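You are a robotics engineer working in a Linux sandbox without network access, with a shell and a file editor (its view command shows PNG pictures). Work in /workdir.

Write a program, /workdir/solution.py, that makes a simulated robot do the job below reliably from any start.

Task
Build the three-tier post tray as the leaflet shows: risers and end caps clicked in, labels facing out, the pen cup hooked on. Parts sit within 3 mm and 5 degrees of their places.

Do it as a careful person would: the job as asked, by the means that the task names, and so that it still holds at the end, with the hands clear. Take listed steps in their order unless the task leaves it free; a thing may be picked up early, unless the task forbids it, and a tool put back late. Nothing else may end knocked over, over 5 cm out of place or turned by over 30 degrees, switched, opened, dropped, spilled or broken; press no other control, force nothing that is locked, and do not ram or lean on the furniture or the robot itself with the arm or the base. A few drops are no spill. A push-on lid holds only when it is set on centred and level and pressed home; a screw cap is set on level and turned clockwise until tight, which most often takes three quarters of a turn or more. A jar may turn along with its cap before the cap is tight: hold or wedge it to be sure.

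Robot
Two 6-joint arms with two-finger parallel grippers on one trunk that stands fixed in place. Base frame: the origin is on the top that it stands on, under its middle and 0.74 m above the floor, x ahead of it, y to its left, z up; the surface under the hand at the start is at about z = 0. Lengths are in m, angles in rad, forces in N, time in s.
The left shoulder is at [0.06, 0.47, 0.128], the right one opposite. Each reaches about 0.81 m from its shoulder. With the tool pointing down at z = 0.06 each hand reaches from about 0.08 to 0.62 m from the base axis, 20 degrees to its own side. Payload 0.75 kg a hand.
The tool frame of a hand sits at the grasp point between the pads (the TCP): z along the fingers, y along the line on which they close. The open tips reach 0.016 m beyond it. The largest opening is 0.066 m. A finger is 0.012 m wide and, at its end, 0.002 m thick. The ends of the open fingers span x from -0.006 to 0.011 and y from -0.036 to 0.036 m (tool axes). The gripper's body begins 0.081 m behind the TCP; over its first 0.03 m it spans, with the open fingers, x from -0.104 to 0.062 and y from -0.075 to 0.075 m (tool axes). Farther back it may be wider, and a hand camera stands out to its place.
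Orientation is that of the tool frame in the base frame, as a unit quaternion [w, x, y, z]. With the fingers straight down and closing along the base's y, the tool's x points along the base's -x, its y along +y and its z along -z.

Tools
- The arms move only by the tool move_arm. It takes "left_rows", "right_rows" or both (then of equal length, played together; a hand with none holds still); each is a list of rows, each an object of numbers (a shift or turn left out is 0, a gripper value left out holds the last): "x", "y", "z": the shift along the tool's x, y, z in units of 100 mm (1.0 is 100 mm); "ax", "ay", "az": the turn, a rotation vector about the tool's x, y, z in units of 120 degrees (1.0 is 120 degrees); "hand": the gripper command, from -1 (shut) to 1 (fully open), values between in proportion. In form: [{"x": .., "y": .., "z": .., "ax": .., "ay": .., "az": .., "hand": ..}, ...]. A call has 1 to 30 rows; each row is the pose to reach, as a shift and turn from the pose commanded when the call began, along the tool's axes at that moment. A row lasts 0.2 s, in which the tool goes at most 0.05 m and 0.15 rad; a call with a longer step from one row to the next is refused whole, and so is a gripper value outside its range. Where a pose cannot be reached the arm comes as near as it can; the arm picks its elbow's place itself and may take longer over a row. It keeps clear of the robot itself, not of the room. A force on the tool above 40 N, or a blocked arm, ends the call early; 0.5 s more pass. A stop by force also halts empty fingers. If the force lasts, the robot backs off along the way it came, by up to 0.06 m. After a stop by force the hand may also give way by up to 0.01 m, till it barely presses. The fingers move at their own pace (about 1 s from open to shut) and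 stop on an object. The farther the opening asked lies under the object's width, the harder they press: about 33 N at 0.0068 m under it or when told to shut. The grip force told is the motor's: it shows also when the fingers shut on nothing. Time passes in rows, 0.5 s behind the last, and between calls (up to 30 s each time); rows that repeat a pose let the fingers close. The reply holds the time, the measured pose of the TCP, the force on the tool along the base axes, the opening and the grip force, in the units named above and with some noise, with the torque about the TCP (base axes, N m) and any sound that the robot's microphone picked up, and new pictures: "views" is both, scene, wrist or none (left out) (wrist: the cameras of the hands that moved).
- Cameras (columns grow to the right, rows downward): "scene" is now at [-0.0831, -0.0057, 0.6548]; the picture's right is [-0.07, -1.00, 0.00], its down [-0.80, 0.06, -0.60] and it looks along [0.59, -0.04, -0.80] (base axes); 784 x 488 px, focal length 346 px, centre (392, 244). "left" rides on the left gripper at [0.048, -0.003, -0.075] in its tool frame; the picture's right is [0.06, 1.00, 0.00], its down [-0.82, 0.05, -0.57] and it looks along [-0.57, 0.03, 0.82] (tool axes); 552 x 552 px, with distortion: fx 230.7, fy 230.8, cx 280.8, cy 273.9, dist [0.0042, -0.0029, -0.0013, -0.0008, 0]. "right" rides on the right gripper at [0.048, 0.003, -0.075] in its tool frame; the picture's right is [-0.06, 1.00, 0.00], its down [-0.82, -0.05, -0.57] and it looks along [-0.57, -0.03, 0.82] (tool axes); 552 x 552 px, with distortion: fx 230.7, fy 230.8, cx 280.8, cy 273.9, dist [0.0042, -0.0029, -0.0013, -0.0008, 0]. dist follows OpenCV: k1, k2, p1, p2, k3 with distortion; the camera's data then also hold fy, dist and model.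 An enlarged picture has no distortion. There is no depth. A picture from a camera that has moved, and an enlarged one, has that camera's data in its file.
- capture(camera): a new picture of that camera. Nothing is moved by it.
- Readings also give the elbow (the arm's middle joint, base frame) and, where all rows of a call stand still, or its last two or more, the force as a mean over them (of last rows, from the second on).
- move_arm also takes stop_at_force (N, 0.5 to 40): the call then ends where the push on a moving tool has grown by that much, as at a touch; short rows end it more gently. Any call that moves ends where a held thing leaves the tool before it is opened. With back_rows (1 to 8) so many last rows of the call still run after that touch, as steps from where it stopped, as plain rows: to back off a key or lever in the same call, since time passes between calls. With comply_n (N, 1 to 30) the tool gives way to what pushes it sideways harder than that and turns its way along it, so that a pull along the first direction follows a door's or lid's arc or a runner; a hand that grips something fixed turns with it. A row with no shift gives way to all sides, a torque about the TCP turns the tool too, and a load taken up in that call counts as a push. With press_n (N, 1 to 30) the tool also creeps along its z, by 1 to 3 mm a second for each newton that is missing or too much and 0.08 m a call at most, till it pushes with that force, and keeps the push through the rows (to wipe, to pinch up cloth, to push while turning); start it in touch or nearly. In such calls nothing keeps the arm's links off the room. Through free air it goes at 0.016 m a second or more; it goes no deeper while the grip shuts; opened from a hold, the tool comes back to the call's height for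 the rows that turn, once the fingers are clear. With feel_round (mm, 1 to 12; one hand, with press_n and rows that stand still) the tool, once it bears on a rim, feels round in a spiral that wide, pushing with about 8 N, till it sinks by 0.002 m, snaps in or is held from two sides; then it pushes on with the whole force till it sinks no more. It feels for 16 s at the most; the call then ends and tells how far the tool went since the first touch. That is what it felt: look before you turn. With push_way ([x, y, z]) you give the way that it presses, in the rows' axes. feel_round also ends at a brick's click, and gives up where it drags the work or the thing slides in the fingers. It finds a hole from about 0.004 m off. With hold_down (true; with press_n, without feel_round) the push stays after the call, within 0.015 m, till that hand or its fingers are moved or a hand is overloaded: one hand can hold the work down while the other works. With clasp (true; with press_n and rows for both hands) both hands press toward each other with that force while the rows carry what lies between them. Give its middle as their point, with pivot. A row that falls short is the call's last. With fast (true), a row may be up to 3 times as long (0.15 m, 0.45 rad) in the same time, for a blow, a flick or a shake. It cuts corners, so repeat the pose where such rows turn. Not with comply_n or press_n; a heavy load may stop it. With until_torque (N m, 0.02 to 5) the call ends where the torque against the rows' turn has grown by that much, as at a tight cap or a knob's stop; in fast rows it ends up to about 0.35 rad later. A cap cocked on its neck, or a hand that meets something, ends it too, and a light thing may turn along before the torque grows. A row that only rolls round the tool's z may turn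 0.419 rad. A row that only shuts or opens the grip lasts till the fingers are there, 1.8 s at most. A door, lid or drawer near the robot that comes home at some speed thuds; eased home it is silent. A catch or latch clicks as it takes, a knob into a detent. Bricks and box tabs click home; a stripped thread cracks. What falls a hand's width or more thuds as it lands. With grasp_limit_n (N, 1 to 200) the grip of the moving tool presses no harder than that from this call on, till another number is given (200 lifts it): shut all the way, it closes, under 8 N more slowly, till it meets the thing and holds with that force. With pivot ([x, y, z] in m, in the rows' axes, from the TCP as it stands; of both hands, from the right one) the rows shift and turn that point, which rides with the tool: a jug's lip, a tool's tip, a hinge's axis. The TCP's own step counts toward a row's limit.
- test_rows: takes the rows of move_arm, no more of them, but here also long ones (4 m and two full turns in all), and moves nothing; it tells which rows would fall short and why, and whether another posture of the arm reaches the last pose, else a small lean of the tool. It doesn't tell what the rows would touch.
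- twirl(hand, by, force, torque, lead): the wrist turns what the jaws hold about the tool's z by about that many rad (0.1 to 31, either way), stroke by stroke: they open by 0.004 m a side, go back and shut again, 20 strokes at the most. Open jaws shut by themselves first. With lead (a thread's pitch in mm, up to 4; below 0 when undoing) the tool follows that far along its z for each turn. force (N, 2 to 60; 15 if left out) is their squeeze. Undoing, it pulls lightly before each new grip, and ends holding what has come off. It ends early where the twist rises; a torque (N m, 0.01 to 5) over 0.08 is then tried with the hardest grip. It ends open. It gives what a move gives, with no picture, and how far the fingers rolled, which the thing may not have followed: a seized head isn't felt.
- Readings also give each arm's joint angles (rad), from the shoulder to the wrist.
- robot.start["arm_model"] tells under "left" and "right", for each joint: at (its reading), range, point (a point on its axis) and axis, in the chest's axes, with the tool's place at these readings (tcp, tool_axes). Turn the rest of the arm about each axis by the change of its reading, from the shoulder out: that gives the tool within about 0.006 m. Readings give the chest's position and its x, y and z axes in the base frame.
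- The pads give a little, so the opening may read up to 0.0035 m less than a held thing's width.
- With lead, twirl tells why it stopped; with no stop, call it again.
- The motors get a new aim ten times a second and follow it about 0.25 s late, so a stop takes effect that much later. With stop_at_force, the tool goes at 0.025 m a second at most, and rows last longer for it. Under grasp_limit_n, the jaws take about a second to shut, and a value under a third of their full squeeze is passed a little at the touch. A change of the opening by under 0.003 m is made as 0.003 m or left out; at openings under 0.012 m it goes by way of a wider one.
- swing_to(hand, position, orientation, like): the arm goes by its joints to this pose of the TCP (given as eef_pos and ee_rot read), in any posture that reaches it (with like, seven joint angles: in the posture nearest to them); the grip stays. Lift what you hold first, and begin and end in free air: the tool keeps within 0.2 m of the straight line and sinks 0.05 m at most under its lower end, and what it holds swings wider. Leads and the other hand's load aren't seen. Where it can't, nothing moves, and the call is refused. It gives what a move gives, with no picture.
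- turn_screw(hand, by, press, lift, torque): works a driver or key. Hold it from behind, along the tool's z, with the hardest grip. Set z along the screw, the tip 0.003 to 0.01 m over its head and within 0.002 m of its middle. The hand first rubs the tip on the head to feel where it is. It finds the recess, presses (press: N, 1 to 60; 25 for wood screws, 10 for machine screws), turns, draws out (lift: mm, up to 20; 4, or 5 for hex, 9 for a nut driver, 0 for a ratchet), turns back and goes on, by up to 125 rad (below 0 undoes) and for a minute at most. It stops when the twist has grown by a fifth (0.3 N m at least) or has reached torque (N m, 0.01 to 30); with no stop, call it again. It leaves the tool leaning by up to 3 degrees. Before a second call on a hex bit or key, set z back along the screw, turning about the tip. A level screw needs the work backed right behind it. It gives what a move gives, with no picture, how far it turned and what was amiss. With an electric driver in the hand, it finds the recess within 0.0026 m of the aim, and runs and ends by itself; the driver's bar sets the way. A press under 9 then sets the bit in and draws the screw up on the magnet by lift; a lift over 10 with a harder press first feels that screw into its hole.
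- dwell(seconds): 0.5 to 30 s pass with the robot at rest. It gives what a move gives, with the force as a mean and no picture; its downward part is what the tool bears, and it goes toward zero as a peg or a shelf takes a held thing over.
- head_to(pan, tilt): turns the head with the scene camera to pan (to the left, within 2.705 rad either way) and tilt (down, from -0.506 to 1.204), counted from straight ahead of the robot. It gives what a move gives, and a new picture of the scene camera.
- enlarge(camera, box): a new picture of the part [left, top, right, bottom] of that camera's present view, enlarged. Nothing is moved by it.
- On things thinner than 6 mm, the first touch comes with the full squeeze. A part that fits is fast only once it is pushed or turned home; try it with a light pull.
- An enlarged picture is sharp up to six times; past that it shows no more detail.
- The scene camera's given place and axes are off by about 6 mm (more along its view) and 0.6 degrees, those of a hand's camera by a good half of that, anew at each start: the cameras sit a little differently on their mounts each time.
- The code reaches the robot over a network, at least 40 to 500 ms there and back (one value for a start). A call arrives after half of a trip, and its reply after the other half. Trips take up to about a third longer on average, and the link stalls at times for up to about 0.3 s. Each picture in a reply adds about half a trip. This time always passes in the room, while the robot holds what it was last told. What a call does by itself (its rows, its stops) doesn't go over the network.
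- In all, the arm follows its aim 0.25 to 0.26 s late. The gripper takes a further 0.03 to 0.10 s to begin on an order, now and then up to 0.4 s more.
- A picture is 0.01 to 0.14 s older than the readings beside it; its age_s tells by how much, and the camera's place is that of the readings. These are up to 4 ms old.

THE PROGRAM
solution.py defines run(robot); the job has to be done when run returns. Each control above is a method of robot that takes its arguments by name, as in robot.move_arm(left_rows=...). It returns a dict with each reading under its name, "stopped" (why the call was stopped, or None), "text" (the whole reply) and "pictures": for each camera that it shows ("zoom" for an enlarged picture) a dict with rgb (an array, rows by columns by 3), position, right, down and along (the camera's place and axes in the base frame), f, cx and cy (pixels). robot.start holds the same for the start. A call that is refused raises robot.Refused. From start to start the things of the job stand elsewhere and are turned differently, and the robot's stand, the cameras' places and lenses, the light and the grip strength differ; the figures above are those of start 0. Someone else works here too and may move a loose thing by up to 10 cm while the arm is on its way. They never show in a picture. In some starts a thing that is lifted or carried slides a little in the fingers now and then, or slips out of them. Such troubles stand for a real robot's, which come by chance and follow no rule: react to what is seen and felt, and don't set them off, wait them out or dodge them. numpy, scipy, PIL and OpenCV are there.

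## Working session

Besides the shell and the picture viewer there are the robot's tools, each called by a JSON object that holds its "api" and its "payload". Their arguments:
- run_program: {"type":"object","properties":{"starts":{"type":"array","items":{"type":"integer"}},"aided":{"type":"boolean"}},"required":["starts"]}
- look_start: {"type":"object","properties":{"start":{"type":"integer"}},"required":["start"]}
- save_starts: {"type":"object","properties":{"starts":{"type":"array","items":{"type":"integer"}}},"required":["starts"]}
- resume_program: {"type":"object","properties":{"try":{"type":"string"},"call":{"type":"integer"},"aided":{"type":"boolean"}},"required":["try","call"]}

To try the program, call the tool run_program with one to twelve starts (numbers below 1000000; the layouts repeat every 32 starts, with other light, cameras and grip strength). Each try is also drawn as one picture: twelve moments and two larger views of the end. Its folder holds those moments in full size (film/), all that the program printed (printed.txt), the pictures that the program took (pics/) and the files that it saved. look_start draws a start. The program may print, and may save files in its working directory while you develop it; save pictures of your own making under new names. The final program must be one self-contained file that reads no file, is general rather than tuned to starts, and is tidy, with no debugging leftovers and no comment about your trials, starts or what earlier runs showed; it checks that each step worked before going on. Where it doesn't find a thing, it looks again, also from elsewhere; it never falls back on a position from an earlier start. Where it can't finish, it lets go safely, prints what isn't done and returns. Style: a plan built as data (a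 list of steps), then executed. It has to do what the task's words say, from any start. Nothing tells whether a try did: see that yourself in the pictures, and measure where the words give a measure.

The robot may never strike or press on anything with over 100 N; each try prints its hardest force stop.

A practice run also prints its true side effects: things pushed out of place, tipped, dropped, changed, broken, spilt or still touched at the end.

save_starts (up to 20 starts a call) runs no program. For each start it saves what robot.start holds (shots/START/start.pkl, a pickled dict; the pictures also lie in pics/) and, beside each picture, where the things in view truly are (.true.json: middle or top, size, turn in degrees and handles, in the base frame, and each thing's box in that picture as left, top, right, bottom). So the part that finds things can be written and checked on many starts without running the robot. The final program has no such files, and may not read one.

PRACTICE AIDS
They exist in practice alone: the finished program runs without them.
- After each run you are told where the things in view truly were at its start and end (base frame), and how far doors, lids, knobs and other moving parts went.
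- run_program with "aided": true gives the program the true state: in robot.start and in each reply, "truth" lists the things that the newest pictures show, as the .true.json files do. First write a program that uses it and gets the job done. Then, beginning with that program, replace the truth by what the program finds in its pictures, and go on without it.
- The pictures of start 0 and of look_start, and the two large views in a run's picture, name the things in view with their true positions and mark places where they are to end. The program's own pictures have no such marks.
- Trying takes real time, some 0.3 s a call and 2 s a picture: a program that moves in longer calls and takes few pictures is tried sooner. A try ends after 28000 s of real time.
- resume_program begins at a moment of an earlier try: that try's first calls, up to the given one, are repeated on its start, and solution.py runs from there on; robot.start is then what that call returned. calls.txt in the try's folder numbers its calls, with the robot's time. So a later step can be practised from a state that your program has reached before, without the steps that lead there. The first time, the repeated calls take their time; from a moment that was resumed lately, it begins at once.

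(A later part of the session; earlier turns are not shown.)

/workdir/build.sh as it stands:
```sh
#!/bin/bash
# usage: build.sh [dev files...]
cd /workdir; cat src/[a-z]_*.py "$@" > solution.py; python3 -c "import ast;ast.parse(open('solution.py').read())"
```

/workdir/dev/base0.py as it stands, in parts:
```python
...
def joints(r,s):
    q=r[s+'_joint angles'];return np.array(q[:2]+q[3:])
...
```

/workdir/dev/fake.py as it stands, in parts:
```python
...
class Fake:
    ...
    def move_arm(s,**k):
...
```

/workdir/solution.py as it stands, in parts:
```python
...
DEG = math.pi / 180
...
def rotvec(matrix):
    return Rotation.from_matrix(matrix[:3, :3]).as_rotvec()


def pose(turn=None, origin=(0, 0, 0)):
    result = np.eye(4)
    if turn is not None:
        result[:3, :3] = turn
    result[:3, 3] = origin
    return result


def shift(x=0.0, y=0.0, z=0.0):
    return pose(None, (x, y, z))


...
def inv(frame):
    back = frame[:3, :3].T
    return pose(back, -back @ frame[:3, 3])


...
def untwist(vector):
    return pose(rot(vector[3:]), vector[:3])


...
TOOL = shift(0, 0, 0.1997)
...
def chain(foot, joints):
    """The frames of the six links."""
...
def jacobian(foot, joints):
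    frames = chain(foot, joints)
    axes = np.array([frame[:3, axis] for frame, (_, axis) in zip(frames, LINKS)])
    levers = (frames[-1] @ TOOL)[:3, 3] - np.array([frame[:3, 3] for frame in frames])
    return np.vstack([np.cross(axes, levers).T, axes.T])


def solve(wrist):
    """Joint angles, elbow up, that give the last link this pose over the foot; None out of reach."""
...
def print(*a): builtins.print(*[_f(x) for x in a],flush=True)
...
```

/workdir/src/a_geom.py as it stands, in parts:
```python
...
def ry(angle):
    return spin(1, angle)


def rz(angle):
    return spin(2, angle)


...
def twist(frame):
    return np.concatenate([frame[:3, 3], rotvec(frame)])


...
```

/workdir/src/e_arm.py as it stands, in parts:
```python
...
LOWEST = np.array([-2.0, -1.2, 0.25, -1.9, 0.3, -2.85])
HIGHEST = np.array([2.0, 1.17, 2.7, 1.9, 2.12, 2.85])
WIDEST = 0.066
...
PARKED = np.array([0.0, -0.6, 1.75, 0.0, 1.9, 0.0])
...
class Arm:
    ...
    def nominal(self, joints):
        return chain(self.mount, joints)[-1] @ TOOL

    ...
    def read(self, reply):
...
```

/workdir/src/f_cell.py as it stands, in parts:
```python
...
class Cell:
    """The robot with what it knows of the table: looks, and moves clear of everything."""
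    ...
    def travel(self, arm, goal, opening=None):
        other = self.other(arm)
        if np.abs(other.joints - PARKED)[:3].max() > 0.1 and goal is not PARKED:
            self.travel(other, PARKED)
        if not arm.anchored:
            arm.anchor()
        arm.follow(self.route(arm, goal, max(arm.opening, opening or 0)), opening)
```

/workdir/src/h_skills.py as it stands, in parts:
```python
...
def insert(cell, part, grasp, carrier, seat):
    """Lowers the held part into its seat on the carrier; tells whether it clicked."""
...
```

```bash
cd /workdir; cat src/f_cell.py src/g_grasp.py src/h_skills.py
```

```text
# ---------------------------------------------------------------- both arms, the cameras and the room

class Cell:
    """The robot with what it knows of the table: looks, and moves clear of everything."""

    def __init__(self, robot):
        self.robot, self.world = robot, World()
        self.arms = [Arm(robot, self.world, side) for side in ("left", "right")]
        self.head = self.world.add(Frame("head", camera_pose(robot.start["pictures"]["scene"])), np.zeros(6))
        self.eye = self.world.add(Frame("eye", np.eye(4), self.head), doubt(7, 7, 0.7, 0.7))
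        room = Shape().box((-150, 60), (-60, 60), (0, 30), GREY).box((-150, 35), (-35, 35), (0, 700), GREY)
        for side in (-1, 1):
            room.box((-50, 165), (side * 365, side * 575), (0, 25), GREY)
            room.box((-20, 135), (side * 395, side * 545), (0, 170), GREY)
        self.fixtures = [Frame("robot", np.eye(4), None, room.done())]
        self.overview = None

    def other(self, arm):
        return self.arms[1 - self.arms.index(arm)]

    def view(self, picture, camera):
        view = View(picture, camera)
        for arm in self.arms:
            arm.cover(view)
        return view

    def capture(self, arm=None):
        name = arm.side if arm else "scene"
        reply = self.robot.capture(camera=name)
        for each in self.arms:
            if each.side + "_eef_pos" in reply:
                each.read(reply)
        if not arm:
            self.head.local = camera_pose(reply["pictures"][name])
        view = self.view(reply["pictures"][name], arm.camera if arm else self.eye)
        if not arm:
            self.overview = view
        return view

    def enlarge(self, view, points, most=5.0):
        """A closer picture, from the camera of the view, that holds these points."""
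        pixels = np.clip(view.pixels(points)[0], 0, view.size)
        zoom = np.clip((view.size / (np.ptp(pixels, axis=0) + 16)).min(), 1.01, most)
        size = np.rint(view.size / zoom)
        corner = np.clip(np.rint((pixels.min(0) + pixels.max(0) - size) / 2), 0, view.size - size)
        name = next((arm.side for arm in self.arms if arm.camera is view.camera), "scene")
        reply = self.robot.enlarge(camera=name, box=[int(k) for k in (*corner, *(corner + size))])
        return self.view(reply["pictures"]["zoom"], view.camera)

    def fit(self, views, focus):
        """Fits all that shows, leaving out what does not match; tells the share of matched edges of each focus."""
        world = self.world
        wanted = [thing for thing in world.things if any(view.shows(thing) for view in views)]
        for thing in wanted:
            world.loosen(thing, doubt(0.1, 0.05, 0.03, 0.03) * (1 if thing.parent is None else 0.3))
        coarsest = 1.0
        for view in views:
            for thing in focus:
                depth = view.pixels(apply(thing.world, thing.shape.middle))[1]
                coarsest = max(coarsest, 0.45 * world.unsure(thing, view.camera) * view.f / max(depth, 0.06))
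        saved = world.saved()
        world.fit(views, wanted, min(coarsest, 12))
        support = {thing: world.support(thing) for thing in wanted}
        matched = [thing for thing, (due, share) in support.items() if share > 0.15 or due < 8]
        if len(matched) < len(wanted):
            world.restore(saved)
            world.fit(views, matched, min(coarsest, 12))
        return [support.get(thing, (0, 0)) for thing in focus]

    def look(self, arm, *focus):
        return self.fit([self.capture(arm)], focus)

    def watch(self, *focus):
        corners = np.vstack([apply(thing.world, thing.shape.corners) for thing in focus])
        return self.fit([self.enlarge(self.overview, corners)], focus)

    def clearance(self, arm, joints, opening, held=None, skip=()):
        """Least gap between the arm, with a held (shape, pose in the hand), and all things but the skipped ones."""
        tool, centres, radii = arm.balls(joints, opening)
        limbs = len(centres) - len(FINGER_DOTS) * 2 - len(PALM_DOTS)
        own = np.arange(len(centres)) >= len(centres) - limbs
        if held:
            dots = apply(tool @ held[1], held[0].dots)
            centres, radii = np.vstack([centres, dots]), np.append(radii, np.zeros(len(dots)))
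            own = np.append(own, np.zeros(len(dots), bool))
        least = min((centres[:, 2] - radii).min(), 0.05)
        for thing in self.world.things + self.fixtures:
            if thing in skip or thing.rides(arm.hand):
                continue
            local, shape = apply(inv(thing.world), centres), thing.shape
            near = np.maximum(shape.least - local, local - shape.most).max(1) - radii < least
            if thing is self.fixtures[0]:
                near &= ~own
            if near.any():
                least = min(least, (shape.distance(local[near]) - radii[near]).min())
        other = self.other(arm)
        _, others, sizes = other.balls(other.joints, other.opening)
        gaps = np.linalg.norm(centres[::3, None] - others[::3], axis=2) - radii[::3, None] - sizes[::3]
        return min(least, gaps.min() - 0.03)

    def route(self, arm, goal, opening):
        """Joint readings of a free way to the goal, by way of raised postures where needed."""
        held, reach = arm.held and (arm.held.shape, arm.held.local), arm.reacher(0.04)

        def gap(joints):
            return self.clearance(arm, joints, opening, held)

        def free(first, second):
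            count = 2 + int(np.abs((second - first) * (0.7, 0.7, 0.5, 0.2, 0.25, 0.2)).sum() / 0.025)
            return all(gap(joints) >= min([0.022] + [room - 0.3 * abs(room) - 0.001 + 0.03 * norm(joints - end)
                                                     for end, room in ends])
                       for joints in np.linspace(first, second, count + 1)[1:])

        def ladder(joints):
            """Postures one above the other: straight up as far as the arm reaches, then leaning back."""
            rungs = [joints]
            for rise in (0.035, 0.04, 0.05, 0.06, 0.07):
                upright = reach(shift(z=rise) @ arm.balls(rungs[-1], 0)[0])
                back = np.clip(rungs[-1] + rise * np.array([0, -2.5, 0.5, 0, 2, 0]), LOWEST - 0.04, HIGHEST + 0.04)
                tries = [back] if upright is None or upright[2] < 0.6 else [upright, back]
                rung = next((rung for rung in tries if free(rungs[-1], rung)), None)
                if rung is None:
                    break
                rungs.append(rung)
            return rungs

        ends = [(joints, gap(joints)) for joints in (arm.joints, goal)]
        if free(arm.joints, goal):
            return [goal]
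        ups, downs = ladder(arm.joints), ladder(goal)
        for a, b in sorted(np.ndindex(len(ups), len(downs)), key=sum)[1:]:
            if free(ups[a], downs[b]):
                return ups[1:a + 1] + downs[b::-1]
        if free(ups[-1], PARKED) and free(PARKED, downs[-1]):
            return ups[1:] + [PARKED] + downs[::-1]
        raise Stopped(f"no free way for the {arm.side} arm")

    def travel(self, arm, goal, opening=None):
        other = self.other(arm)
        if np.abs(other.joints - PARKED)[:3].max() > 0.1 and goal is not PARKED:
            self.travel(other, PARKED)
        if not arm.anchored:
            arm.anchor()
        arm.follow(self.route(arm, goal, max(arm.opening, opening or 0)), opening)

# ---------------------------------------------------------------- choosing grasps

HOVER = 0.035
TILTS = np.arange(-11, 12) * 0.1
SPREAD = 0.02


@dataclass
class Grasp:
    """An arm, the pose of its hand in a part's frame, and the part's width there."""

    arm: Arm
    tool: np.ndarray
    width: float
    start: np.ndarray = None
    end: np.ndarray = None
    cost: float = 0.0

    @property
    def opening(self):
        return min(self.width + SPREAD, WIDEST)


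def postures(arm, options, tilt=0.0, lift=HOVER):
    """The (cost, tool pose, note) options that the arm reaches, also from above, with their strain, best first."""
    reach, result = arm.reacher(), []
    for cost, tool, note in options:
        if tool[2, 2] > -0.42 or abs(tool[2, 1]) > 0.3:
            continue
        joints = reach(tool)
        above = None if joints is None else reach(shift(z=lift) @ tool)
        if above is not None:
            slant = math.atan2(-tool[2, 0], -tool[2, 2])
            cost += max(strain(joints), strain(above)) + (slant - tilt) ** 2 + 2 * min(slant, 0) ** 2
            result.append((cost, tool, note, joints, above))
    return sorted(result, key=lambda option: option[0])


def first_free(cell, arm, options, openings, skip=(), most=10):
    """The best of the postures in which the hand touches nothing, with a price on small gaps."""
    best = None
    for cost, tool, note, joints, above in options[:most]:
        if best and cost >= best[0]:
            break
        gap = cell.clearance(arm, joints, openings[0], skip=skip)
        for at, opening in [(joints, opening) for opening in openings[1:]] + [(above, openings[0])]:
            gap = gap if gap < 0.0012 else min(gap, cell.clearance(arm, at, opening, skip=skip))
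        if gap >= 0.0012 and (not best or cost + 0.0012 / gap < best[0]):
            best = cost + 0.0012 / gap, tool, note
    return best


def choose_grasp(cell, part, ends, entry=0.0, arms=None):
    """The best grasp to take a part from where it is to one of the (cost, pose) ends; None if there is none."""
    kind, choices = part.kind, []
    upright = abs(part.world[2, 2]) > 0.7
    for arm in arms or cell.arms:
        for point, turn, width, worse in kind.holds:
            for flip in (0, 180)[:1 if len(kind.turns) > 2 else 2]:
                for tilt in TILTS[::1 if upright and len(kind.turns) > 2 else 2]:
                    tool = place(*point, turn + flip) @ ry(math.pi - tilt)
                    starts = postures(arm, [(0, part.world @ t @ tool, t) for t in kind.turns], kind.tilt)
                    finals = starts and postures(arm, [(cost, end @ t @ tool, end) for cost, end in ends
                                                       for t in kind.turns], kind.tilt, entry + 0.015)
                    if finals:
                        choices.append((worse + starts[0][0] + finals[0][0], worse, Grasp(arm, tool, width * MM)))
    best = None
    for bound, worse, grasp in sorted(choices, key=lambda choice: choice[0])[:60]:
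        if best and bound + 0.15 >= best.cost:
            break
        arm = grasp.arm
        for back in np.array([0, 4, 8, 11, 13, 14.5]) * MM:
            tool = grasp.tool @ shift(z=-back)
            start = first_free(cell, arm, postures(arm, [(0, part.world @ t @ tool, t) for t in kind.turns], kind.tilt),
                               [grasp.opening])
            final = start and first_free(cell, arm, postures(arm, [
                (cost, end @ t @ tool, end) for cost, end in ends for t in kind.turns], kind.tilt, entry + 0.015),
                [grasp.opening, grasp.width + 0.004], [part])
            if final:
                cost = worse + start[0] + final[0] + (back / 0.025) ** 2
                if not best or cost < best.cost:
                    best = Grasp(arm, tool, grasp.width, start[2], final[2], cost)
                elif back > 0.005:
                    break
    return best

# ---------------------------------------------------------------- taking, fitting and pressing parts

def settle(arm, goal, keys=((0, 0, 0),), slack=(1.3, 1.3), axes=np.eye(4), tries=6):
    """Corrects the hand until the key points (in its frame) lie within the slack (mm along the axes) of the goal's."""
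    for attempt in range(tries + 1):
        miss = (apply(arm.hand.world, keys) - apply(goal, keys)) @ axes[:3, :3] / MM
        good = np.linalg.norm(miss[:, :2] / slack, axis=1).max() < 1 and np.abs(miss[:, 2]).max() < 2
        if good and norm(rotvec(inv(goal) @ arm.hand.world)) < 1.2 * DEG:
            return True
        if attempt < tries:
            arm.move(goal, learn=0.8 if np.abs(miss).max() > 4 else 0.5)
    return False


def take(cell, part, grasp):
    """Grips the part, lifts it and looks how it lies in the hand."""
    arm, world = grasp.arm, cell.world

    def goal(height):
        return shift(z=height) @ part.world @ grasp.start @ grasp.tool

    cell.travel(arm, arm.reach(goal(HOVER)), grasp.opening)
    print("  hover", cell.look(arm, part))
    settle(arm, goal(0.018), slack=(2, 2), tries=3)
    print("  near", cell.look(arm, part))
    settle(arm, goal(0), slack=(1.5, 1.5), tries=3)
    print("  at", cell.look(arm, part), twist(inv(arm.hand.world) @ goal(0)) * U6)
    off = twist(inv(arm.hand.world) @ goal(0)) * (1, 0, 1, 0, 1, 0)
    arm.grip(0)
    print("  grip", arm.opening, arm.squeeze)
    heavy = 3 if part.kind is TRAY else 1
    world.put(part, arm.hand.world @ untwist(off) @ inv(grasp.tool), arm.hand,
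              np.array([0.8 * MM, 0.3 * MM, 0.8 * MM, 0.5 * DEG, 1.2 * DEG, 0.5 * DEG]) * heavy, arm.hand.world)
    arm.held = part
    arm.move(shift(z=HOVER) @ arm.hand.world, learn=0.8)
    print("  lifted", cell.look(arm, part), twist(part.local @ grasp.tool) * U6, arm.opening)


def let_go(cell, grasp, part, where, carrier):
    arm = grasp.arm
    arm.grip(grasp.opening)
    arm.held = None
    cell.world.put(part, where, carrier, doubt(1.2, 1.5, 1.2, 0.8))
    arm.move(shift(z=HOVER) @ where @ grasp.tool)


def misfit(part, carrier, seat):
    """Where the part's key points are from their seats, in mm along the carrier's axes."""
    keys = np.array(part.kind.keys) * MM
    misses = [apply(inv(carrier.world) @ part.world @ turn, keys) - apply(seat, keys) for turn in part.kind.turns[::24 if len(part.kind.turns) > 2 else 1]]
    return min(misses, key=norm) / MM


def insert(cell, part, grasp, carrier, seat):
    """Lowers the held part into its seat on the carrier; tells whether it clicked."""
    arm, kind = grasp.arm, part.kind
    entry = kind.entry * MM
    options = [(0, carrier.world @ seat @ turn @ grasp.tool, turn) for turn in kind.turns]
    chosen = first_free(cell, arm, postures(arm, options, kind.tilt, entry + 0.015),
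                        [grasp.opening, grasp.width + 0.004], [part])
    if not chosen:
        raise Stopped(f"no room for the hand where the {part.name} goes")

    def goal(height):
        return carrier.world @ shift(z=height) @ seat @ chosen[2] @ inv(part.local)

    def line_up(height, wider):
        return settle(arm, goal(height), apply(part.local, np.array(kind.keys) * MM), np.multiply(kind.slack, wider),
                      carrier.world, 3 if wider > 1 else 7)

    def observe():
        print("  look", cell.look(arm, part, carrier), misfit(part, carrier, seat).ravel())
        if kind in (TRAY, CUP, DIVIDER):
            print("  watch", cell.watch(part, carrier), misfit(part, carrier, seat).ravel())

    cell.travel(arm, arm.reach(goal(entry + (0.025 if kind is TRAY else 0.015))))
    observe()
    for attempt in range(4):
        line_up(entry + 0.007, 2)
        observe()
        print("  lined", line_up(entry + 0.0035, 1), misfit(part, carrier, seat).ravel())
        for depth in (0.001, 0.006):
            arm.move(goal(entry - depth), learn=0, gap=0.003)
            print("  down", misfit(part, carrier, seat).ravel(), arm.force)
        if misfit(part, carrier, seat)[:, 2].max() < kind.entry - 3:
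            break
        observe()
    else:
        raise Stopped(f"the {part.name} does not go in")
    text = arm.move(goal(-0.002), learn=0, gap=0.004)
    print("  home", misfit(part, carrier, seat).ravel(), arm.force)
    observe()
    if kind.push and "snap" not in text:
        joints = arm.joints
        text += arm.play([arm.loaded(joints, -UP * kind.push * k) for k in (0.3, 0.6, 0.8, 1, 1)])
        print("  pushed", misfit(part, carrier, seat).ravel(), arm.force)
        arm.play([arm.joints + arm.trim] * 2)
    let_go(cell, grasp, part, carrier.world @ seat @ chosen[2], carrier)
    return "snap" in text


def press(cell, thing, point, opening, force=30, tilt=0.0, turns=SPINS):
    """Presses straight down with the fingertips on a point of a thing; tells whether that clicked."""
    best = None
    for arm in cell.arms:
        options = []
        for slant in TILTS[11:20]:
            tips = shift(-0.0012 - 0.004 * min(slant / 0.15, 1), 0, -0.0167)
            options += [(0, thing.world @ local, local) for turn in turns
                        for local in [shift(*point) @ turn @ ry(math.pi - slant) @ tips]]
        found = first_free(cell, arm, [(cost, tool, note, arm.reach(shift(z=0.004) @ tool), above) for
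                                       cost, tool, note, _, above in postures(arm, options, tilt, 0.02)[:10]],
                           [opening], [thing])
        if found and (not best or found[0] < best[0]):
            best = found[0], arm, found[2]
    if not best:
        raise Stopped(f"no hand gets at the {thing.name}")
    _, arm, local = best
    tips = [(0, 0, 0.0167)]
    cell.travel(arm, arm.reach(shift(z=0.02) @ thing.world @ local), opening + 0.008 * (opening > 0))
    print("  press look", cell.look(arm, thing))
    settle(arm, shift(z=0.014 if opening else 0.005) @ thing.world @ local, tips, (1, 1))
    arm.move(shift(z=0.003 if opening else 0) @ thing.world @ local, learn=0, gap=0.004)
    if opening:
        arm.grip(opening - 0.001)
    joints, text = arm.reach(thing.world @ local), ""
    for push in (5, 12, 18, 24, force):
        text += arm.play([arm.loaded(joints, -UP * push, apply(thing.world, point))] * 2)
        print("  press", push, (apply(arm.hand.world, tips[0]) - apply(thing.world @ local, tips[0])) / MM, arm.force, arm.opening)
    arm.play([arm.joints + arm.trim] * 2)
    arm.move(shift(z=0.025) @ thing.world @ local, opening + 0.008 * (opening > 0))
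    return "snap" in text


def set_down(cell, part, grasp, where, carrier=None):
    arm = grasp.arm

    def goal(height):
        return shift(z=height) @ where @ inv(part.local)

    cell.travel(arm, arm.reach(goal(0.025)))
    print("  look", cell.look(arm, part))
    settle(arm, goal(0.01), slack=(3, 3), tries=2)
    arm.move(goal(-0.002), learn=0, gap=0.004)
    let_go(cell, grasp, part, where, carrier)
```

```bash
cd /workdir; cat dev/devtools.py dev/x4.py dev/fake.py dev/lib.py dev/mont.py
```

```text
# ---------------------------------------------------------------- DEV
import pickle,time,os
from PIL import Image
np.set_printoptions(precision=2,suppress=True,linewidth=220)
U6=np.repeat([1e3,1/DEG],3)
class Rec:
    def __init__(s,r): s.r=r;s.start=r.start;s.Refused=r.Refused;s.log=[];s.n=0;s.t=0
    def __getattr__(s,name):
        def f(**kw):
            rep=getattr(s.r,name)(**kw);s.n+=1;s.t=rep.get('t',s.t)
            d={k:v for k,v in rep.items() if k not in('pictures','arm_model')}
            d['pictures']={c:{k:v for k,v in p.items() if k!='rgb'} for c,p in (rep.get('pictures') or {}).items()}
            s.log.append((name,kw,d))
            x=[l for l in rep['text'].split('\n') if not l.startswith(('left_','right_','chest','head pan','t:','left joints','right joints'))]
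            if x and name in('move_arm','swing_to','dwell'): print('   #%d t=%.0f'%(s.n,s.t),' | '.join(x)[:300])
            return rep
        return f
    def save(s): pickle.dump(s.log,open('log.pkl','wb'))
NOV=[0]
def overlay(view,world,tag='',up=1):
    E=Edges(view,world.things,world.things,1)
    im=cv2.resize(view.rgb,None,fx=up,fy=up,interpolation=cv2.INTER_CUBIC)
    im=(255*(im/255.)**0.7).astype('u1')
    cov=cv2.resize(view.covered,None,fx=up,fy=up,interpolation=cv2.INTER_NEAREST)
    im[cv2.morphologyEx(cov,cv2.MORPH_GRADIENT,np.ones((2,2),'u1'))>0]=(200,0,200)
    if E.count:
        for p,k in zip(E.pixels,E.match(1)[4]):
            cv2.circle(im,tuple(np.rint(((p+.5)*up-.5)*16).astype(int)),14,(0,255,0) if k>0.3 else (255,0,0),-1,cv2.LINE_AA,4)
    cv2.putText(im,tag,(4,14),0,.5,(255,255,0),1,cv2.LINE_AA)
    return im
_fit=Cell.fit
def fit_dbg(self,views,focus):
    r=_fit(self,views,focus)
    n=getattr(self.robot,'n',0)
    for k,v in enumerate(views):
        Image.fromarray(overlay(v,self.world,'%d %s'%(n,' '.join('%s %d/%.2f'%(f.name,*x) for f,x in zip(focus,r))))).save('ov%04d_%d.jpg'%(n,k),quality=88)
    return r
Cell.fit=fit_dbg
def at(x,y,z,a): return shift(x,y,z)@rz(a*DEG)
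def world4(w):
    W={}
    def add(n,T,s,parent=None,kind=None,d=doubt(3,.2,.1,1.5)):
        f=Part(n,kind,s);f.local,f.parent=T,parent;W[n]=w.add(f,d)
    add('black',at(.309,.106,.003,-4),tray_shape(BLACK,3),kind=TRAY)
    add('blue',at(.416,.369,0,-92),tray_shape(BLUE),kind=TRAY)
    add('orange',at(.504,-.324,0,-78),tray_shape(ORANGE,0,GUIDES),kind=TRAY)
    add('rack',at(.259,.3605,0,0),rack_shape())
    for i,(x,y) in enumerate(RACK_HOLES):
        add('r%d'%i,shift(x*MM,y*MM,.016+.028*(i<8)),riser_shape() if i<8 else cap_shape(),W['rack'],RISER if i<8 else CAP,doubt(.5,.2,1,0))
    add('stand',at(.2735,-.25,0,0),stand_shape())
    for i in (-1,1): add('d%d'%i,shift(i*.0155,0,.005),divider_shape(),W['stand'],DIVIDER,doubt(1,.2,1,.5))
    for c,p in dict(green=(.334,-.117,0,-153),yellow=(.16,-.115,0,82),red=(.195,-.334,0,69)).items(): add(c,at(*p),label_shape(LABEL_RGB[c]),kind=LABEL)
    add('cup',at(.557,-.042,0,84)@shift(.004,0,0),cup_shape(),kind=CUP)
    return W
def down(p,az=0,tilt=0): return shift(*p)@rz(az)@ry(math.pi-tilt)
import builtins
def _f(x):
    if isinstance(x,float): return round(float(x),4)
    if isinstance(x,(list,tuple)): return [_f(k) if not isinstance(k,float) else round(float(k),2) for k in x]
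    if isinstance(x,np.ndarray) and x.dtype.kind=='f': return '['+' '.join('%.1f'%k for k in x.ravel())+']'
    return x
def print(*a): builtins.print(*[_f(x) for x in a],flush=True)
def run(robot):
    robot=Rec(robot)
    try: main(robot)
    except Stopped as e: print('STOP',e)
    finally: robot.save()
def main(robot):
    c=Cell(robot);L,R=c.arms;W=world4(c.world);w=c.world
    for a in c.arms: c.travel(a,PARKED,WIDEST)
    print(c.fit([c.capture()],[W['black'],W['blue']]))
    print(c.watch(W['black'],W['rack']),c.watch(W['stand'],W['orange']))
    for a in c.arms:
        m,T=a.find_fingers(c.capture(a));print('fingers',m,twist(inv(a.lens)@T)*U6);a.camera.local=T
    def grab(p,end,entry=0):
        t=time.time();g=choose_grasp(c,p,[(0,end)],entry)
        print('==',p.name,'call',robot.n,g and (g.arm.side,twist(g.tool)*U6,g.cost),time.time()-t)
        take(c,p,g);return g
    def fit(n,car,seat):
        p,car=W[n],W[car];g=grab(p,car.world@seat,p.kind.entry*MM)
        snap=insert(c,p,g,car,seat);print('  snap',snap,c.look(g.arm,p),misfit(p,car,seat))
        if p.kind is RISER and not snap: print('  pressed',press(c,p,(0,0,.028 if p.world[2,2]>0 else -.028),.008),c.look(g.arm,p),misfit(p,car,seat))
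        if p.kind is CAP and not snap: print('  pressed',press(c,p,(0,0,.0155),0))
        if p.kind is LABEL and not snap: print('  pressed',press(c,p,(0,0,.028),0,20))
        if p.kind is TRAY:
            c.travel(g.arm,PARKED);print(c.watch(p,car),misfit(p,car,seat))
            for x,y in BOSSES[::2]: print('  pressed',press(c,p,np.array([x,y,32])*MM,.012,25))
        if p.kind is not RISER: 
            for a in c.arms: c.travel(a,PARKED)
            print(c.watch(p),misfit(p,car,seat))
    site=place(262,58,3,-25)
    g=grab(W['black'],site);set_down(c,W['black'],g,site);print(c.look(g.arm,W['black']),twist(W['black'].world)*U6)
    fit('green','black',place(0,-78.5,9))
    for k,n in enumerate(('r5','r4','r3','r2')): fit(n,'black',place(*BOSSES[k],60))
    fit('blue','black',place(z=88))
    fit('yellow','blue',place(0,-78.5,9))
    for k,n in enumerate(('r1','r0','r7','r6')): fit(n,'blue',place(*BOSSES[k],60))
    fit('orange','blue',place(z=88))
    fit('red','orange',place(0,-78.5,9))
    fit('d1','orange',place(-37,0,3));fit('d-1','orange',place(37,0,3))
    for k in range(4): fit('r%d'%(8+k),'orange',place(*BOSSES[k],32))
"""crude offline stand-in for the robot: ideal arm, start pictures only; catches crashes"""
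import pickle,sys,numpy as np,runpy,os
os.makedirs('/tmp/fk',exist_ok=True)
M=runpy.run_path('/workdir/solution.py');globals().update({k:v for k,v in M.items() if not k.startswith('__')})
class Fake:
    class Refused(Exception): pass
    def __init__(s,n):
        s.start=pickle.load(open(f'/workdir/shots/{n}/start.pkl','rb'));s.r=dict(s.start);s.T={};s.q={}
        for h in('left','right'):
            w,x,y,z=s.r[h+'_ee_rot'];s.T[h]=pose(Rotation.from_quat([x,y,z,w]).as_matrix(),s.r[h+'_eef_pos'])
    def rep(s):
        for h,g in(('left',-1),('right',1)):
            F=shift(.06,-g*.47,.1282);a=solve(inv(F)@s.T[h]@inv(TOOL))+[0,.012,.008,0,0,0];q=s.q[h]=np.clip(s.q.get(h,a),a-PLAY,a+PLAY);T=chain(F,q)[-1]@TOOL;q=q*[g,1,1,g,1,g]
            x,y,z,w=Rotation.from_matrix(T[:3,:3]).as_quat()
            s.r.update({h+'_eef_pos':list(T[:3,3]),h+'_ee_rot':[w,x,y,z],h+'_joint angles':list(np.insert(q,2,0))})
        s.r['text']='t: 0';return dict(s.r)
    def move_arm(s,**k):
        for h in s.T:
            if h+'_rows' in k:
                last=np.eye(4);assert len(k[h+'_rows'])<=30
                for r in k[h+'_rows']:
                    D=untwist(np.array([r[a] for a in('x','y','z','ax','ay','az')])*np.repeat([.1,120*DEG],3))
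                    d=twist(inv(last)@D);assert norm(d[:3])<=.05 and norm(d[3:])<=.15,d;last=D
                    if 'hand' in r: s.r[h+'_opening']=(r['hand']+1)*.033
                s.T[h]=s.T[h]@D
        return s.rep()
    def swing_to(s,hand,position,orientation,like):
        w,x,y,z=orientation;s.T[hand]=pose(Rotation.from_quat([x,y,z,w]).as_matrix(),position);return s.rep()
    def blank(s,c):
        p=dict(s.start['pictures'][c]);p['rgb']=p['rgb']*0+150;return p
    def capture(s,camera): r=s.rep();r['pictures']={camera:s.blank(camera)};return r
    def enlarge(s,camera,box): return dict(text='',pictures={'zoom':s.blank(camera)})
    def head_to(s,pan,tilt): return s.capture('scene')
    def dwell(s,seconds): return s.rep()
if __name__=='__main__':
    os.chdir('/tmp/fk');M['run'](Fake(int(sys.argv[1])))
"""dev helpers: load runs, draw overlays"""
import sys,os,json,glob,pickle
import numpy as np, cv2
from PIL import Image
np.set_printoptions(precision=2,suppress=True,linewidth=200)
def loadpic(f):
    p=json.load(open(f[:-4]+'.json'))
    p={k:(np.array(v) if isinstance(v,list) else v) for k,v in p.items()}
    p['rgb']=np.array(Image.open(f).convert('RGB'));p['file']=f
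    return p
def overlay(view,things,wanted=None,out=None,up=2,scale=1,crop=None):
    import __main__ as M
    E=M.Edges(view,things,wanted or things,scale)
    im=cv2.resize(view.rgb,None,fx=up,fy=up,interpolation=cv2.INTER_CUBIC)
    im=(255*(im/255.)**0.7).astype('u1')
    cov=cv2.resize(view.covered,None,fx=up,fy=up,interpolation=cv2.INTER_NEAREST)>0
    im[cov]=im[cov]//2+np.array([50,0,50],'u1')
    if E.count:
        q=E.match(scale)[4]
        for p,k in zip(E.pixels,q):
            cv2.circle(im,tuple(np.rint(((p+.5)*up-.5)*16).astype(int)),16,(0,255,0) if k>0.4 else (255,0,0),-1,cv2.LINE_AA,4)
    if crop: im=im[crop[1]*up:crop[3]*up,crop[0]*up:crop[2]*up]
    if out: Image.fromarray(im).save(out)
    return im
def grid(ims,out,cols=2,w=None):
    if w: ims=[cv2.resize(i,(w,int(i.shape[0]*w/i.shape[1])),interpolation=cv2.INTER_AREA) for i in ims]
    h=max(i.shape[0] for i in ims);w=max(i.shape[1] for i in ims)
    W=np.zeros((h*((len(ims)+cols-1)//cols),w*min(cols,len(ims)),3),'u1')
    for k,i in enumerate(ims): W[k//cols*h:k//cols*h+i.shape[0],k%cols*w:k%cols*w+i.shape[1]]=i
    Image.fromarray(W).save(out)
import sys
from PIL import Image, ImageDraw
def mont(fs,out='pics/m0.png',cols=4,w=440):
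    ims=[Image.open(f).convert('RGB') for f in fs]
    h=max(int(i.height*w/i.width) for i in ims)
    W=Image.new('RGB',(w*min(cols,len(ims)),h*((len(ims)+cols-1)//cols)))
    for k,(i,f) in enumerate(zip(ims,fs)):
        i=i.resize((w,int(i.height*w/i.width)),Image.LANCZOS)
        ImageDraw.Draw(i).text((4,4),'/'.join(f.split('/')[-3:]).replace('pics/',''),fill=(255,0,255))
        W.paste(i,((k%cols)*w,(k//cols)*h))
    W.save(out)
if __name__=='__main__':
    mont(sys.argv[4:],sys.argv[1],int(sys.argv[2]),int(sys.argv[3]))
```

View /workdir/start0/pics/000_scene.png

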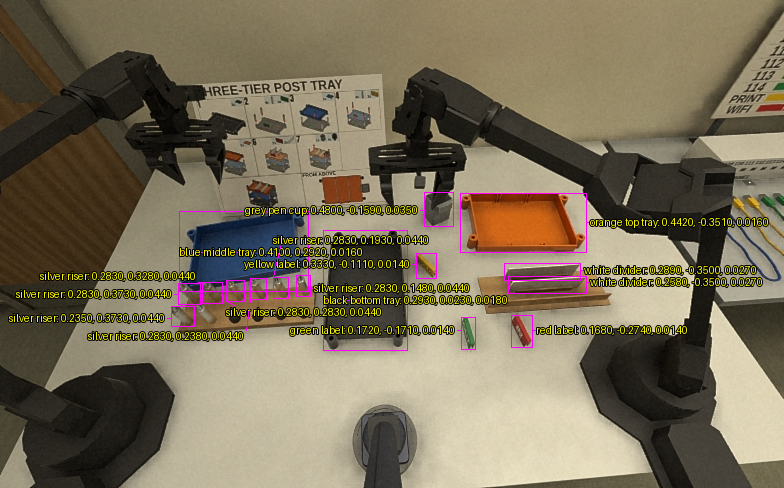

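```bash
cd /workdir; cat runs/010_start4/printed.txt | cut -c1-220; ls runs/010_start4 | head -30; cat runs/010_start4/calls.txt | tail -30 | cut -c1-200
```

```text
[[115.73, 0.85], [112.51, 0.77]]
[[364.32, 0.68], [178.25, 0.89]] [[338.74, 0.81], [321.81, 0.78]]
fingers 0.8571 [0.6 -0.1 -2.8 0.1 0.1 -0.3]
fingers 0.9286 [0.5 1.7 -3.0 -0.2 -0.2 -0.2]
== black call 9 ['left', '[0.4 78.5 27.0 -0.0 -174.3 -0.0]', 0.71] 0.0724
  hover [[91.19, 0.63]]
  near [[115.46, 0.66]]
  at [[113.45, 0.67]] [-0.7 -0.3 1.5 -0.1 0.1 0.1]
  grip 0.0032 33.3
  lifted [[52.3, 0.32]] [1.8 -0.8 5.6 -4.5 2.6 -1.4] 0.0046
  look [[80.64, 0.25]]
[[145.36, 0.68]] [264.1 58.5 2.6 -0.5 -0.6 -26.2]
== green call 26 ['left', '[-0.0 -7.0 31.7 -111.2 111.2 28.4]', 5.04] 0.7513
  hover [[65.73, 0.86]]
  near [[75.78, 0.86]]
  at [[84.49, 0.85]] [-4.0 0.4 -2.9 -0.2 -0.8 -0.1]
  grip 0.053 32.6
  lifted [[64.49, 0.91]] [-2.5 0.0 -3.0 -0.0 -1.1 -0.1] 0.053
  look [[43.04, 0.22], [201.05, 0.59]] [0.5 -3.7 30.7 0.5 -4.0 32.7]
  look [[43.87, 0.24], [209.04, 0.55]] [-0.2 0.5 20.3 -0.2 0.3 20.3]
  lined False [1.2 -1.0 17.6 1.2 -1.3 17.9]
  down [-0.5 -1.1 13.2 -0.5 -1.3 13.2] [0.4 -3.7 2.2]
  down [0.0 -0.2 7.8 0.0 -0.2 7.8] [0.2 -3.7 2.1]
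  home [1.2 -0.1 1.0 1.2 -0.0 1.2] [0.4 -8.1 6.7]
  look [[38.68, 0.3], [163.27, 0.42]] [1.4 -0.2 1.0 1.4 0.0 1.2]
  pushed [0.5 -0.8 1.5 0.5 -0.2 0.8] [-0.8 9.6 13.3]
  snap False [[39.23, 0.27]] [0.3 0.5 -1.8 0.3 0.7 -1.6]
  press look [[35.89, 0.52]]
  press 5 [0.5 -1.6 2.4] [-1.6 5.5 7.1] 0.0
  press 12 [0.3 -1.5 2.3] [-1.8 3.3 15.6] 0.0
  press 18 [0.2 -1.6 2.3] [0.7 1.2 22.8] 0.0
  press 24 [0.2 -1.7 2.3] [1.8 -3.9 31.0] 0.0
  press 20 [0.2 -1.6 2.3] [0.4 -2.7 27.7] 0.0
  pressed False
[[43.48, 0.23]] [0.6 0.4 -1.2 0.6 0.8 -1.6]
== r5 call 77 ['left', '[0.0 0.0 16.0 0.0 157.1 0.0]', 0.89] 0.3963
  hover [[19.6, 0.58]]
  near [[26.0, 0.61]]
  at [[33.68, 0.57]] [-0.4 0.3 -1.1 -0.1 -0.2 -0.1]
  grip 0.0144 32.8
  lifted [[24.72, 0.61]] [-0.4 -0.0 -0.6 -0.3 0.0 0.1] 0.0144
  look [[24.72, 0.52], [112.85, 0.81]] [-2.5 4.1 19.2]
  look [[24.72, 0.54], [110.85, 0.8]] [0.2 1.1 17.9]
  lined True [0.2 -0.3 14.4]
  down [1.5 -1.6 14.4] [1.1 -0.6 2.1]
  down [2.9 -2.2 9.7] [2.2 -4.2 6.4]
  look [[24.72, 0.56], [109.52, 0.81]] [2.8 -2.4 9.8]
  look [[24.32, 0.54], [108.53, 0.81]] [-0.3 0.3 14.6]
  lined True [-0.3 0.3 14.6]
  down [0.4 -0.4 11.7] [2.6 -5.0 0.6]
  down [1.2 -1.3 8.9] [0.0 -0.2 2.1]
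  look [[24.32, 0.52], [110.86, 0.79]] [1.0 -1.3 8.9]
  look [[24.72, 0.57], [109.2, 0.81]] [-0.5 -1.3 17.2]
  lined True [-0.1 0.1 13.9]
  down [-0.7 0.2 13.8] [-1.4 2.8 -0.3]
  down [-0.5 -0.2 9.8] [0.1 3.0 1.5]
  look [[24.32, 0.56], [109.88, 0.81]] [-0.2 0.1 9.8]
  look [[24.72, 0.55], [111.23, 0.82]] [-0.6 1.4 16.5]
  lined True [-0.4 -0.5 15.6]
  down [1.8 -1.3 15.9] [0.7 -1.8 0.8]
  down [2.7 -0.9 13.4] [0.2 -1.5 1.9]
  look [[24.72, 0.58], [109.56, 0.81]] [2.7 -0.8 13.4]
STOP the r5 does not go in
calls.txt
film
film.png
log.pkl
ov0005_0.jpg
ov0006_0.jpg
ov0007_0.jpg
ov0011_0.jpg
ov0013_0.jpg
ov0015_0.jpg
ov0018_0.jpg
ov0020_0.jpg
ov0026_0.jpg
ov0028_0.jpg
ov0032_0.jpg
ov0036_0.jpg
ov0039_0.jpg
ov0041_0.jpg
ov0044_0.jpg
ov0055_0.jpg
ov0060_0.jpg
ov0062_0.jpg
ov0077_0.jpg
ov0079_0.jpg
ov0081_0.jpg
ov0083_0.jpg
ov0086_0.jpg
ov0088_0.jpg
ov0090_0.jpg
ov0095_0.jpg
90 113.8 s capture
91 115.1 s move_arm
92 116.2 s move_arm
93 117.5 s move_arm
94 119.2 s move_arm
95 119.4 s capture
96 120.7 s move_arm
97 121.8 s move_arm
98 122.9 s move_arm
99 123.1 s capture
100 124.6 s move_arm
101 126.2 s move_arm
102 126.3 s capture
103 127.7 s move_arm
104 128.8 s move_arm
105 129.9 s move_arm
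106 130.0 s capture
107 131.4 s move_arm
108 132.7 s move_arm
109 134.2 s move_arm
110 134.4 s capture
111 135.7 s move_arm
112 136.8 s move_arm
113 137.9 s move_arm
114 138.1 s capture
115 139.5 s move_arm
116 140.6 s move_arm
117 141.9 s move_arm
118 143.6 s move_arm
119 143.7 s capture
```

```bash
cd /workdir; cat > dev/jt.py <<'EOF'
import sys,pickle,runpy,numpy as np
M=runpy.run_path('/workdir/solution.py');globals().update({k:v for k,v in M.items() if not k.startswith('__')})
import builtins;print=builtins.print
def table(f,side):
    log=pickle.load(open(f,'rb'));g=1 if side=='right' else -1
    F=shift(.06,-g*.47,.1282);T=None;out=[]
    for n,(name,kw,d) in enumerate(log):
        aims=[]
        if name=='swing_to' and kw['hand']==side:
            w,x,y,z=kw['orientation'];T=pose(Rotation.from_quat([x,y,z,w]).as_matrix(),kw['position']);aims=[T]
        elif name=='move_arm' and side+'_rows' in kw and T is not None:
            aims=[T@untwist(np.array([r.get(a,0) for a in('x','y','z','ax','ay','az')])*np.repeat([.1,120*DEG],3)) for r in kw[side+'_rows']]
            T=aims[-1]
        else: continue
        A=np.array([solve(inv(F)@t@inv(TOOL)) for t in aims])
        q=np.delete(d[side+'_joint angles'],2)*[g,1,1,g,1,g]
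        tool=chain(F,q)[-1]@TOOL;w,x,y,z=d[side+'_ee_rot']
        miss=np.concatenate([d[side+'_eef_pos']-tool[:3,3],rotvec(Rotation.from_quat([x,y,z,w]).as_matrix()@tool[:3,:3].T)])
        wt=np.repeat([5,.6],3);R=jacobian(F,q)*wt[:,None];q=q+np.linalg.solve(R.T@R+np.eye(6),R.T@(miss*wt))
        out.append((n+1,A,q,np.array(d[side+'_force']),np.array(d[side+'_moment']),d['t'],d))
    return out
if __name__=='__main__':
    o=table(sys.argv[1],sys.argv[2]);lo=int(sys.argv[3])
    f=lambda v:' '.join('%6.1f'%(k*1e3) for k in v)
    for a,b in zip(o,o[1:]):
        if b[0]>=lo: print('%3d r%2d'%(b[0],len(b[1])),'dA',f(b[1][-1]-a[1][-1]),'| dq',f(b[2]-a[2]),'| A-q',f(b[1][-1]-b[2]),'|',b[3])
    print(o[-1][2])
EOF
python3 dev/jt.py runs/010_start4/log.pkl left 76
```

```text
 78 r18 dA -568.5  522.4  475.2 -463.6 -965.1 1574.3 | dq -556.8  517.5  465.8 -459.0 -954.4 1561.8 | A-q   -1.2    0.7   -0.9   -7.3   -2.7    8.1 | [0.5 0.1 3.1]
 80 r 3 dA    4.7   32.1   32.5  -27.5  -50.1   44.6 | dq   -0.7   34.2   33.1  -26.9  -57.3   44.7 | A-q    4.1   -1.3   -1.4   -7.9    4.4    8.0 | [0.2 0.1 2.4]
 82 r 3 dA    2.4   36.6   29.3  -28.4  -54.9   43.0 | dq   -0.0   39.9   28.6  -28.2  -54.6   44.2 | A-q    6.6   -4.6   -0.7   -8.1    4.1    6.8 | [0.  0.2 1.6]
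 84 r 3 dA    0.0    0.0    0.0    0.0    0.0    0.0 | dq    2.1    0.8    0.6    0.6    4.1   -1.9 | A-q    4.4   -5.4   -1.3   -8.6   -0.0    8.7 | [-0.1  0.7  0.3]
 85 r 4 dA    1.8  -91.3  -70.2   55.8  125.9  -88.9 | dq    1.5  -78.4  -58.5   54.3  124.9  -81.8 | A-q    4.7  -18.4  -13.0   -7.1    1.0    1.7 | [-0.1 -0.9 -3.5]
 87 r10 dA -529.2  746.2 -1084.7  509.0   21.7 -1650.3 | dq -521.3  730.9 -1088.2  498.7   28.2 -1635.2 | A-q   -3.2   -3.1   -9.5    3.2   -5.5  -13.4 | [ 1.  -1.2  1.5]
 89 r 2 dA   -7.1   -2.8    8.6    7.1  -26.7  -11.1 | dq   -3.2    1.0    8.4    7.9  -26.2  -17.4 | A-q   -7.0   -6.9   -9.2    2.4   -6.1   -7.1 | [0.  2.4 1.6]
 91 r 2 dA   -2.0    6.5    9.6    2.3  -14.1    8.4 | dq   -0.2    4.1    5.8   -0.2  -13.6   -0.2 | A-q   -8.8   -4.5   -5.4    4.9   -6.6    1.5 | [ 0.2 -0.8  2.1]
 92 r 2 dA   -1.1  -19.2    1.8    1.4   -0.4    0.6 | dq   -2.3   -0.1   -0.2    1.6    1.8    6.8 | A-q   -7.6  -23.6   -3.4    4.7   -8.8   -4.7 | [-1.1  1.2 -1.6]
 93 r 3 dA    3.8    9.5   10.4    0.9  -13.7  -11.4 | dq   -1.8   -0.4    3.1    5.4  -11.4  -13.6 | A-q   -2.0  -13.7    3.9    0.2  -11.0   -2.5 | [ 1.1 -0.6  2.1]
 94 r 5 dA    1.3    6.7    9.2   -5.6  -13.6    7.3 | dq    0.2    3.2   12.5    1.5  -23.3    1.7 | A-q   -0.9  -10.2    0.6   -6.9   -1.4    3.0 | [ 2.2 -4.2  6.4]
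 96 r 2 dA    4.7  -21.6  -35.2    0.5   38.5    0.9 | dq   -0.1   -0.2  -22.9   -7.3   43.1    5.1 | A-q    3.9  -31.7  -11.7    0.9   -6.0   -1.1 | [-1.8  1.9 -3.2]
 97 r 2 dA    1.3   -7.3   20.1    8.2   -9.6    0.7 | dq    1.3   -0.0   -0.1    3.7   -0.2    2.0 | A-q    3.9  -39.0    8.6    5.4  -15.4   -2.4 | [ 2.5 -5.8 -0.4]
 98 r 2 dA   -2.4   -4.6    3.9   -6.5   -2.2   -8.6 | dq   -0.3   -4.2    9.7   -0.1   -7.3   -4.3 | A-q    1.8  -39.4    2.7   -0.9  -10.3   -6.7 | [  4.9 -10.4  -0.5]
100 r 3 dA   -2.0   10.2   16.5    2.6  -23.2    2.8 | dq   -0.1   -0.0   11.9    0.0  -19.1   -3.3 | A-q   -0.1  -29.1    7.3    1.6  -14.5   -0.6 | [ 2.6 -5.   0.6]
101 r 4 dA   -0.6   15.8    9.1    1.1  -13.6    3.9 | dq    0.3    2.9    5.8   -2.2  -13.6    7.2 | A-q   -0.9  -16.3   10.6    4.9  -14.4   -3.9 | [ 0.  -0.2  2.1]
103 r 2 dA   -0.2  -29.7  -37.3    2.5   39.9   -5.6 | dq   -0.1   -0.4  -25.4   14.2   36.6  -11.5 | A-q   -1.0  -45.6   -1.3   -6.8  -11.1    2.1 | [ 1.7 -2.2 -2.4]
104 r 2 dA   -0.0   -7.0   21.2  -15.8  -10.2   16.3 | dq   -0.1   -9.2   12.5  -22.1  -11.1   14.8 | A-q   -0.8  -43.4    7.4   -0.5  -10.2    3.5 | [  6.2 -10.   -0.3]
105 r 2 dA    0.1    4.8  -15.7   10.9    8.9  -10.2 | dq    0.5   -0.4    0.4    3.6    0.5    0.3 | A-q   -1.3  -38.1   -8.7    6.9   -1.8   -7.0 | [ 1.  -1.7 -3.4]
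107 r 2 dA    0.2   15.5   20.5    3.6  -14.0   -4.6 | dq   -0.9    0.1   11.7   10.2  -12.9   -9.0 | A-q   -0.2  -22.7    0.1    0.3   -3.0   -2.5 | [ 2.5 -4.3  0.7]
108 r 3 dA    0.7    5.1   -1.2   -7.3   -8.7    3.7 | dq    0.1   -0.2    0.3   -1.9    2.0    0.6 | A-q    0.5  -17.4   -1.3   -5.2  -13.7    0.5 | [-1.4  2.8 -0.3]
109 r 4 dA    0.1    4.6   15.2    3.1  -13.6    0.0 | dq   -0.0    0.2   14.6   -0.1  -20.3   -0.6 | A-q    0.5  -13.0   -0.8   -2.0   -7.0    1.2 | [0.1 3.  1.5]
111 r 2 dA   -0.8  -16.4  -37.4   -0.0   41.1    5.6 | dq   -0.1   -0.0  -21.5    0.2   37.3    3.9 | A-q   -0.2  -29.4  -16.7   -2.2   -3.2    2.9 | [-1.7  3.6 -2.8]
112 r 2 dA   -0.4   -3.1   -5.1   -3.1   -7.9   -9.2 | dq    0.3    0.6   -8.4   -3.5   -7.8   -2.1 | A-q   -0.9  -33.1  -13.3   -1.7   -3.3   -4.3 | [ 2.3 -2.8 -1.7]
113 r 2 dA   -0.5   -2.2   15.0    7.4    8.7    2.4 | dq   -0.2   -0.5    4.3    5.9    6.7    0.0 | A-q   -1.2  -34.8   -2.5   -0.2   -1.2   -1.9 | [ 3.1 -5.6 -0.5]
115 r 2 dA   -0.3    1.7    6.4   -6.6  -18.1   -3.7 | dq   -0.2   -0.1    4.1   -9.2  -12.5    0.3 | A-q   -1.2  -33.1   -0.3    2.5   -6.9   -6.0 | [ 4.8 -7.5  0.4]
116 r 2 dA   -0.0    9.8   -2.9    9.6    1.4   -0.8 | dq    0.2    0.4    0.1    3.0    1.9   -0.2 | A-q   -1.5  -23.6   -3.3    9.0   -7.4   -6.6 | [ 0.4  0.4 -0.6]
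117 r 3 dA   -0.1    4.7   12.5    2.4  -15.0   -1.4 | dq   -0.2   -0.0    1.7    3.9  -11.6    0.3 | A-q   -1.4  -18.9    7.5    7.5  -10.7   -8.3 | [ 0.7 -1.8  0.8]
118 r 5 dA    0.1    4.6    9.1   -2.4  -13.6    3.0 | dq   -0.1   -0.3   10.8    4.9  -15.8   -0.4 | A-q   -1.1  -14.1    5.8    0.3   -8.5   -4.8 | [ 0.2 -1.5  1.9]
[-1.09  0.61  1.17  0.06  0.91 -0.09]
```

```bash
cd /workdir; cat > dev/fr.py <<'EOF'
import sys,glob;sys.path.insert(0,'dev')
from jt import *
import matplotlib;matplotlib.use('Agg');import matplotlib.pyplot as plt
EOF
python3 -c "import matplotlib" ; ls runs/*/log.pkl; for f in runs/*/calls.txt; do echo $f $(wc -l < $f); done
```

```text
runs/004_start4/log.pkl
runs/005_start36/log.pkl
runs/005_start4/log.pkl
runs/006_start4/log.pkl
runs/008_start4/log.pkl
runs/009_start4/log.pkl
runs/010_start4/log.pkl
runs/002_start4/calls.txt 14
runs/004_start4/calls.txt 80
runs/005_start36/calls.txt 37
runs/005_start4/calls.txt 37
runs/006_start4/calls.txt 53
runs/007_start4/calls.txt 36
runs/008_start4/calls.txt 44
runs/009_start4/calls.txt 159
runs/010_start4/calls.txt 119Traceback (most recent call last):
  File "<string>", line 1, in <module>
    import matplotlib
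ModuleNotFoundError: No module named 'matplotlib'
```

```bash
cd /workdir; cat > dev/x5.py <<'EOF'
def main(robot):
    c=Cell(robot);L,R=c.arms
    for a in c.arms: c.travel(a,PARKED,WIDEST)
    rng=np.random.default_rng(1);data=[]
    def both(aims,hold=1):
        n=max(len(a.rows(aims)) for a in c.arms)
        kw={}
        for a in c.arms:
            rs=a.rows(aims);rs=rs+rs[-1:]*(n-len(rs)+hold);S=inv(a.nominal(a.aim))
            kw[a.side+'_rows']=[dict(zip(("x","y","z","ax","ay","az"),(twist(S@a.nominal(r))/np.repeat([.1,120*DEG],3)).tolist())) for r in rs]
        rep=robot.move_arm(**kw)
        for a in c.arms: a.read(rep);a.aim=aims[-1]
    for k,(r,z,tilt,waist,roll) in enumerate([(.25,.15,0,0,0),(.32,.15,.4,.2,1),(.38,.15,0,-.1,0),(.44,.15,0,0,-1),(.5,.15,.0,.1,0),(.55,.15,.4,0,0),(.62,.15,.6,0,.5),(.68,.2,.8,0,0),(.45,.25,.6,0,0),(.3,.15,-.2,0,0)]):
        T=rz(waist)@shift(r,0,z+.03-.128)@ry(math.pi-tilt)@rz(roll)
        q=solve(T@inv(TOOL))
        if q is None or (q<LOWEST).any() or (q>HIGHEST-.1).any(): print('skip',k,q);continue
        both([q]);A=q.copy()
        for step,rows in [(70,3),(5,1),(5,1),(5,1),(10,1),(10,3),(-70,3),(-5,1),(-5,1),(-5,1),(-10,1),(-10,3),(70,1),(-70,1),(70,8),(-70,8)]:
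            s=np.array([1,1,-1,1,1,1])*step*1e-3
            both(list(np.linspace(A,A+s,rows+1)[1:]));A=A+s
            data.append((k,step,rows,A.copy(),L.joints.copy(),R.joints.copy(),L.force,R.force))
    pickle.dump(data,open('fric.pkl','wb'))
EOF
./build.sh dev/devtools.py dev/x5.py; python3 dev/fake.py 4
```

```text
Traceback (most recent call last):
  File "/workdir/dev/fake.py", line 36, in <module>
    os.chdir('/tmp/fk');M['run'](Fake(int(sys.argv[1])))
                        ~^^^^^^^
KeyError: 'run'
```

```bash
cd /workdir; head -6 dev/x4.py; head -5 dev/x4.py > /tmp/h.py; cat /tmp/h.py >> dev/devtools.py; sed -i 1,5d dev/x4.py; ./build.sh dev/devtools.py dev/x5.py; python3 dev/fake.py 4
```

```text
def run(robot):
    robot=Rec(robot)
    try: main(robot)
    except Stopped as e: print('STOP',e)
    finally: robot.save()
def main(robot):
```

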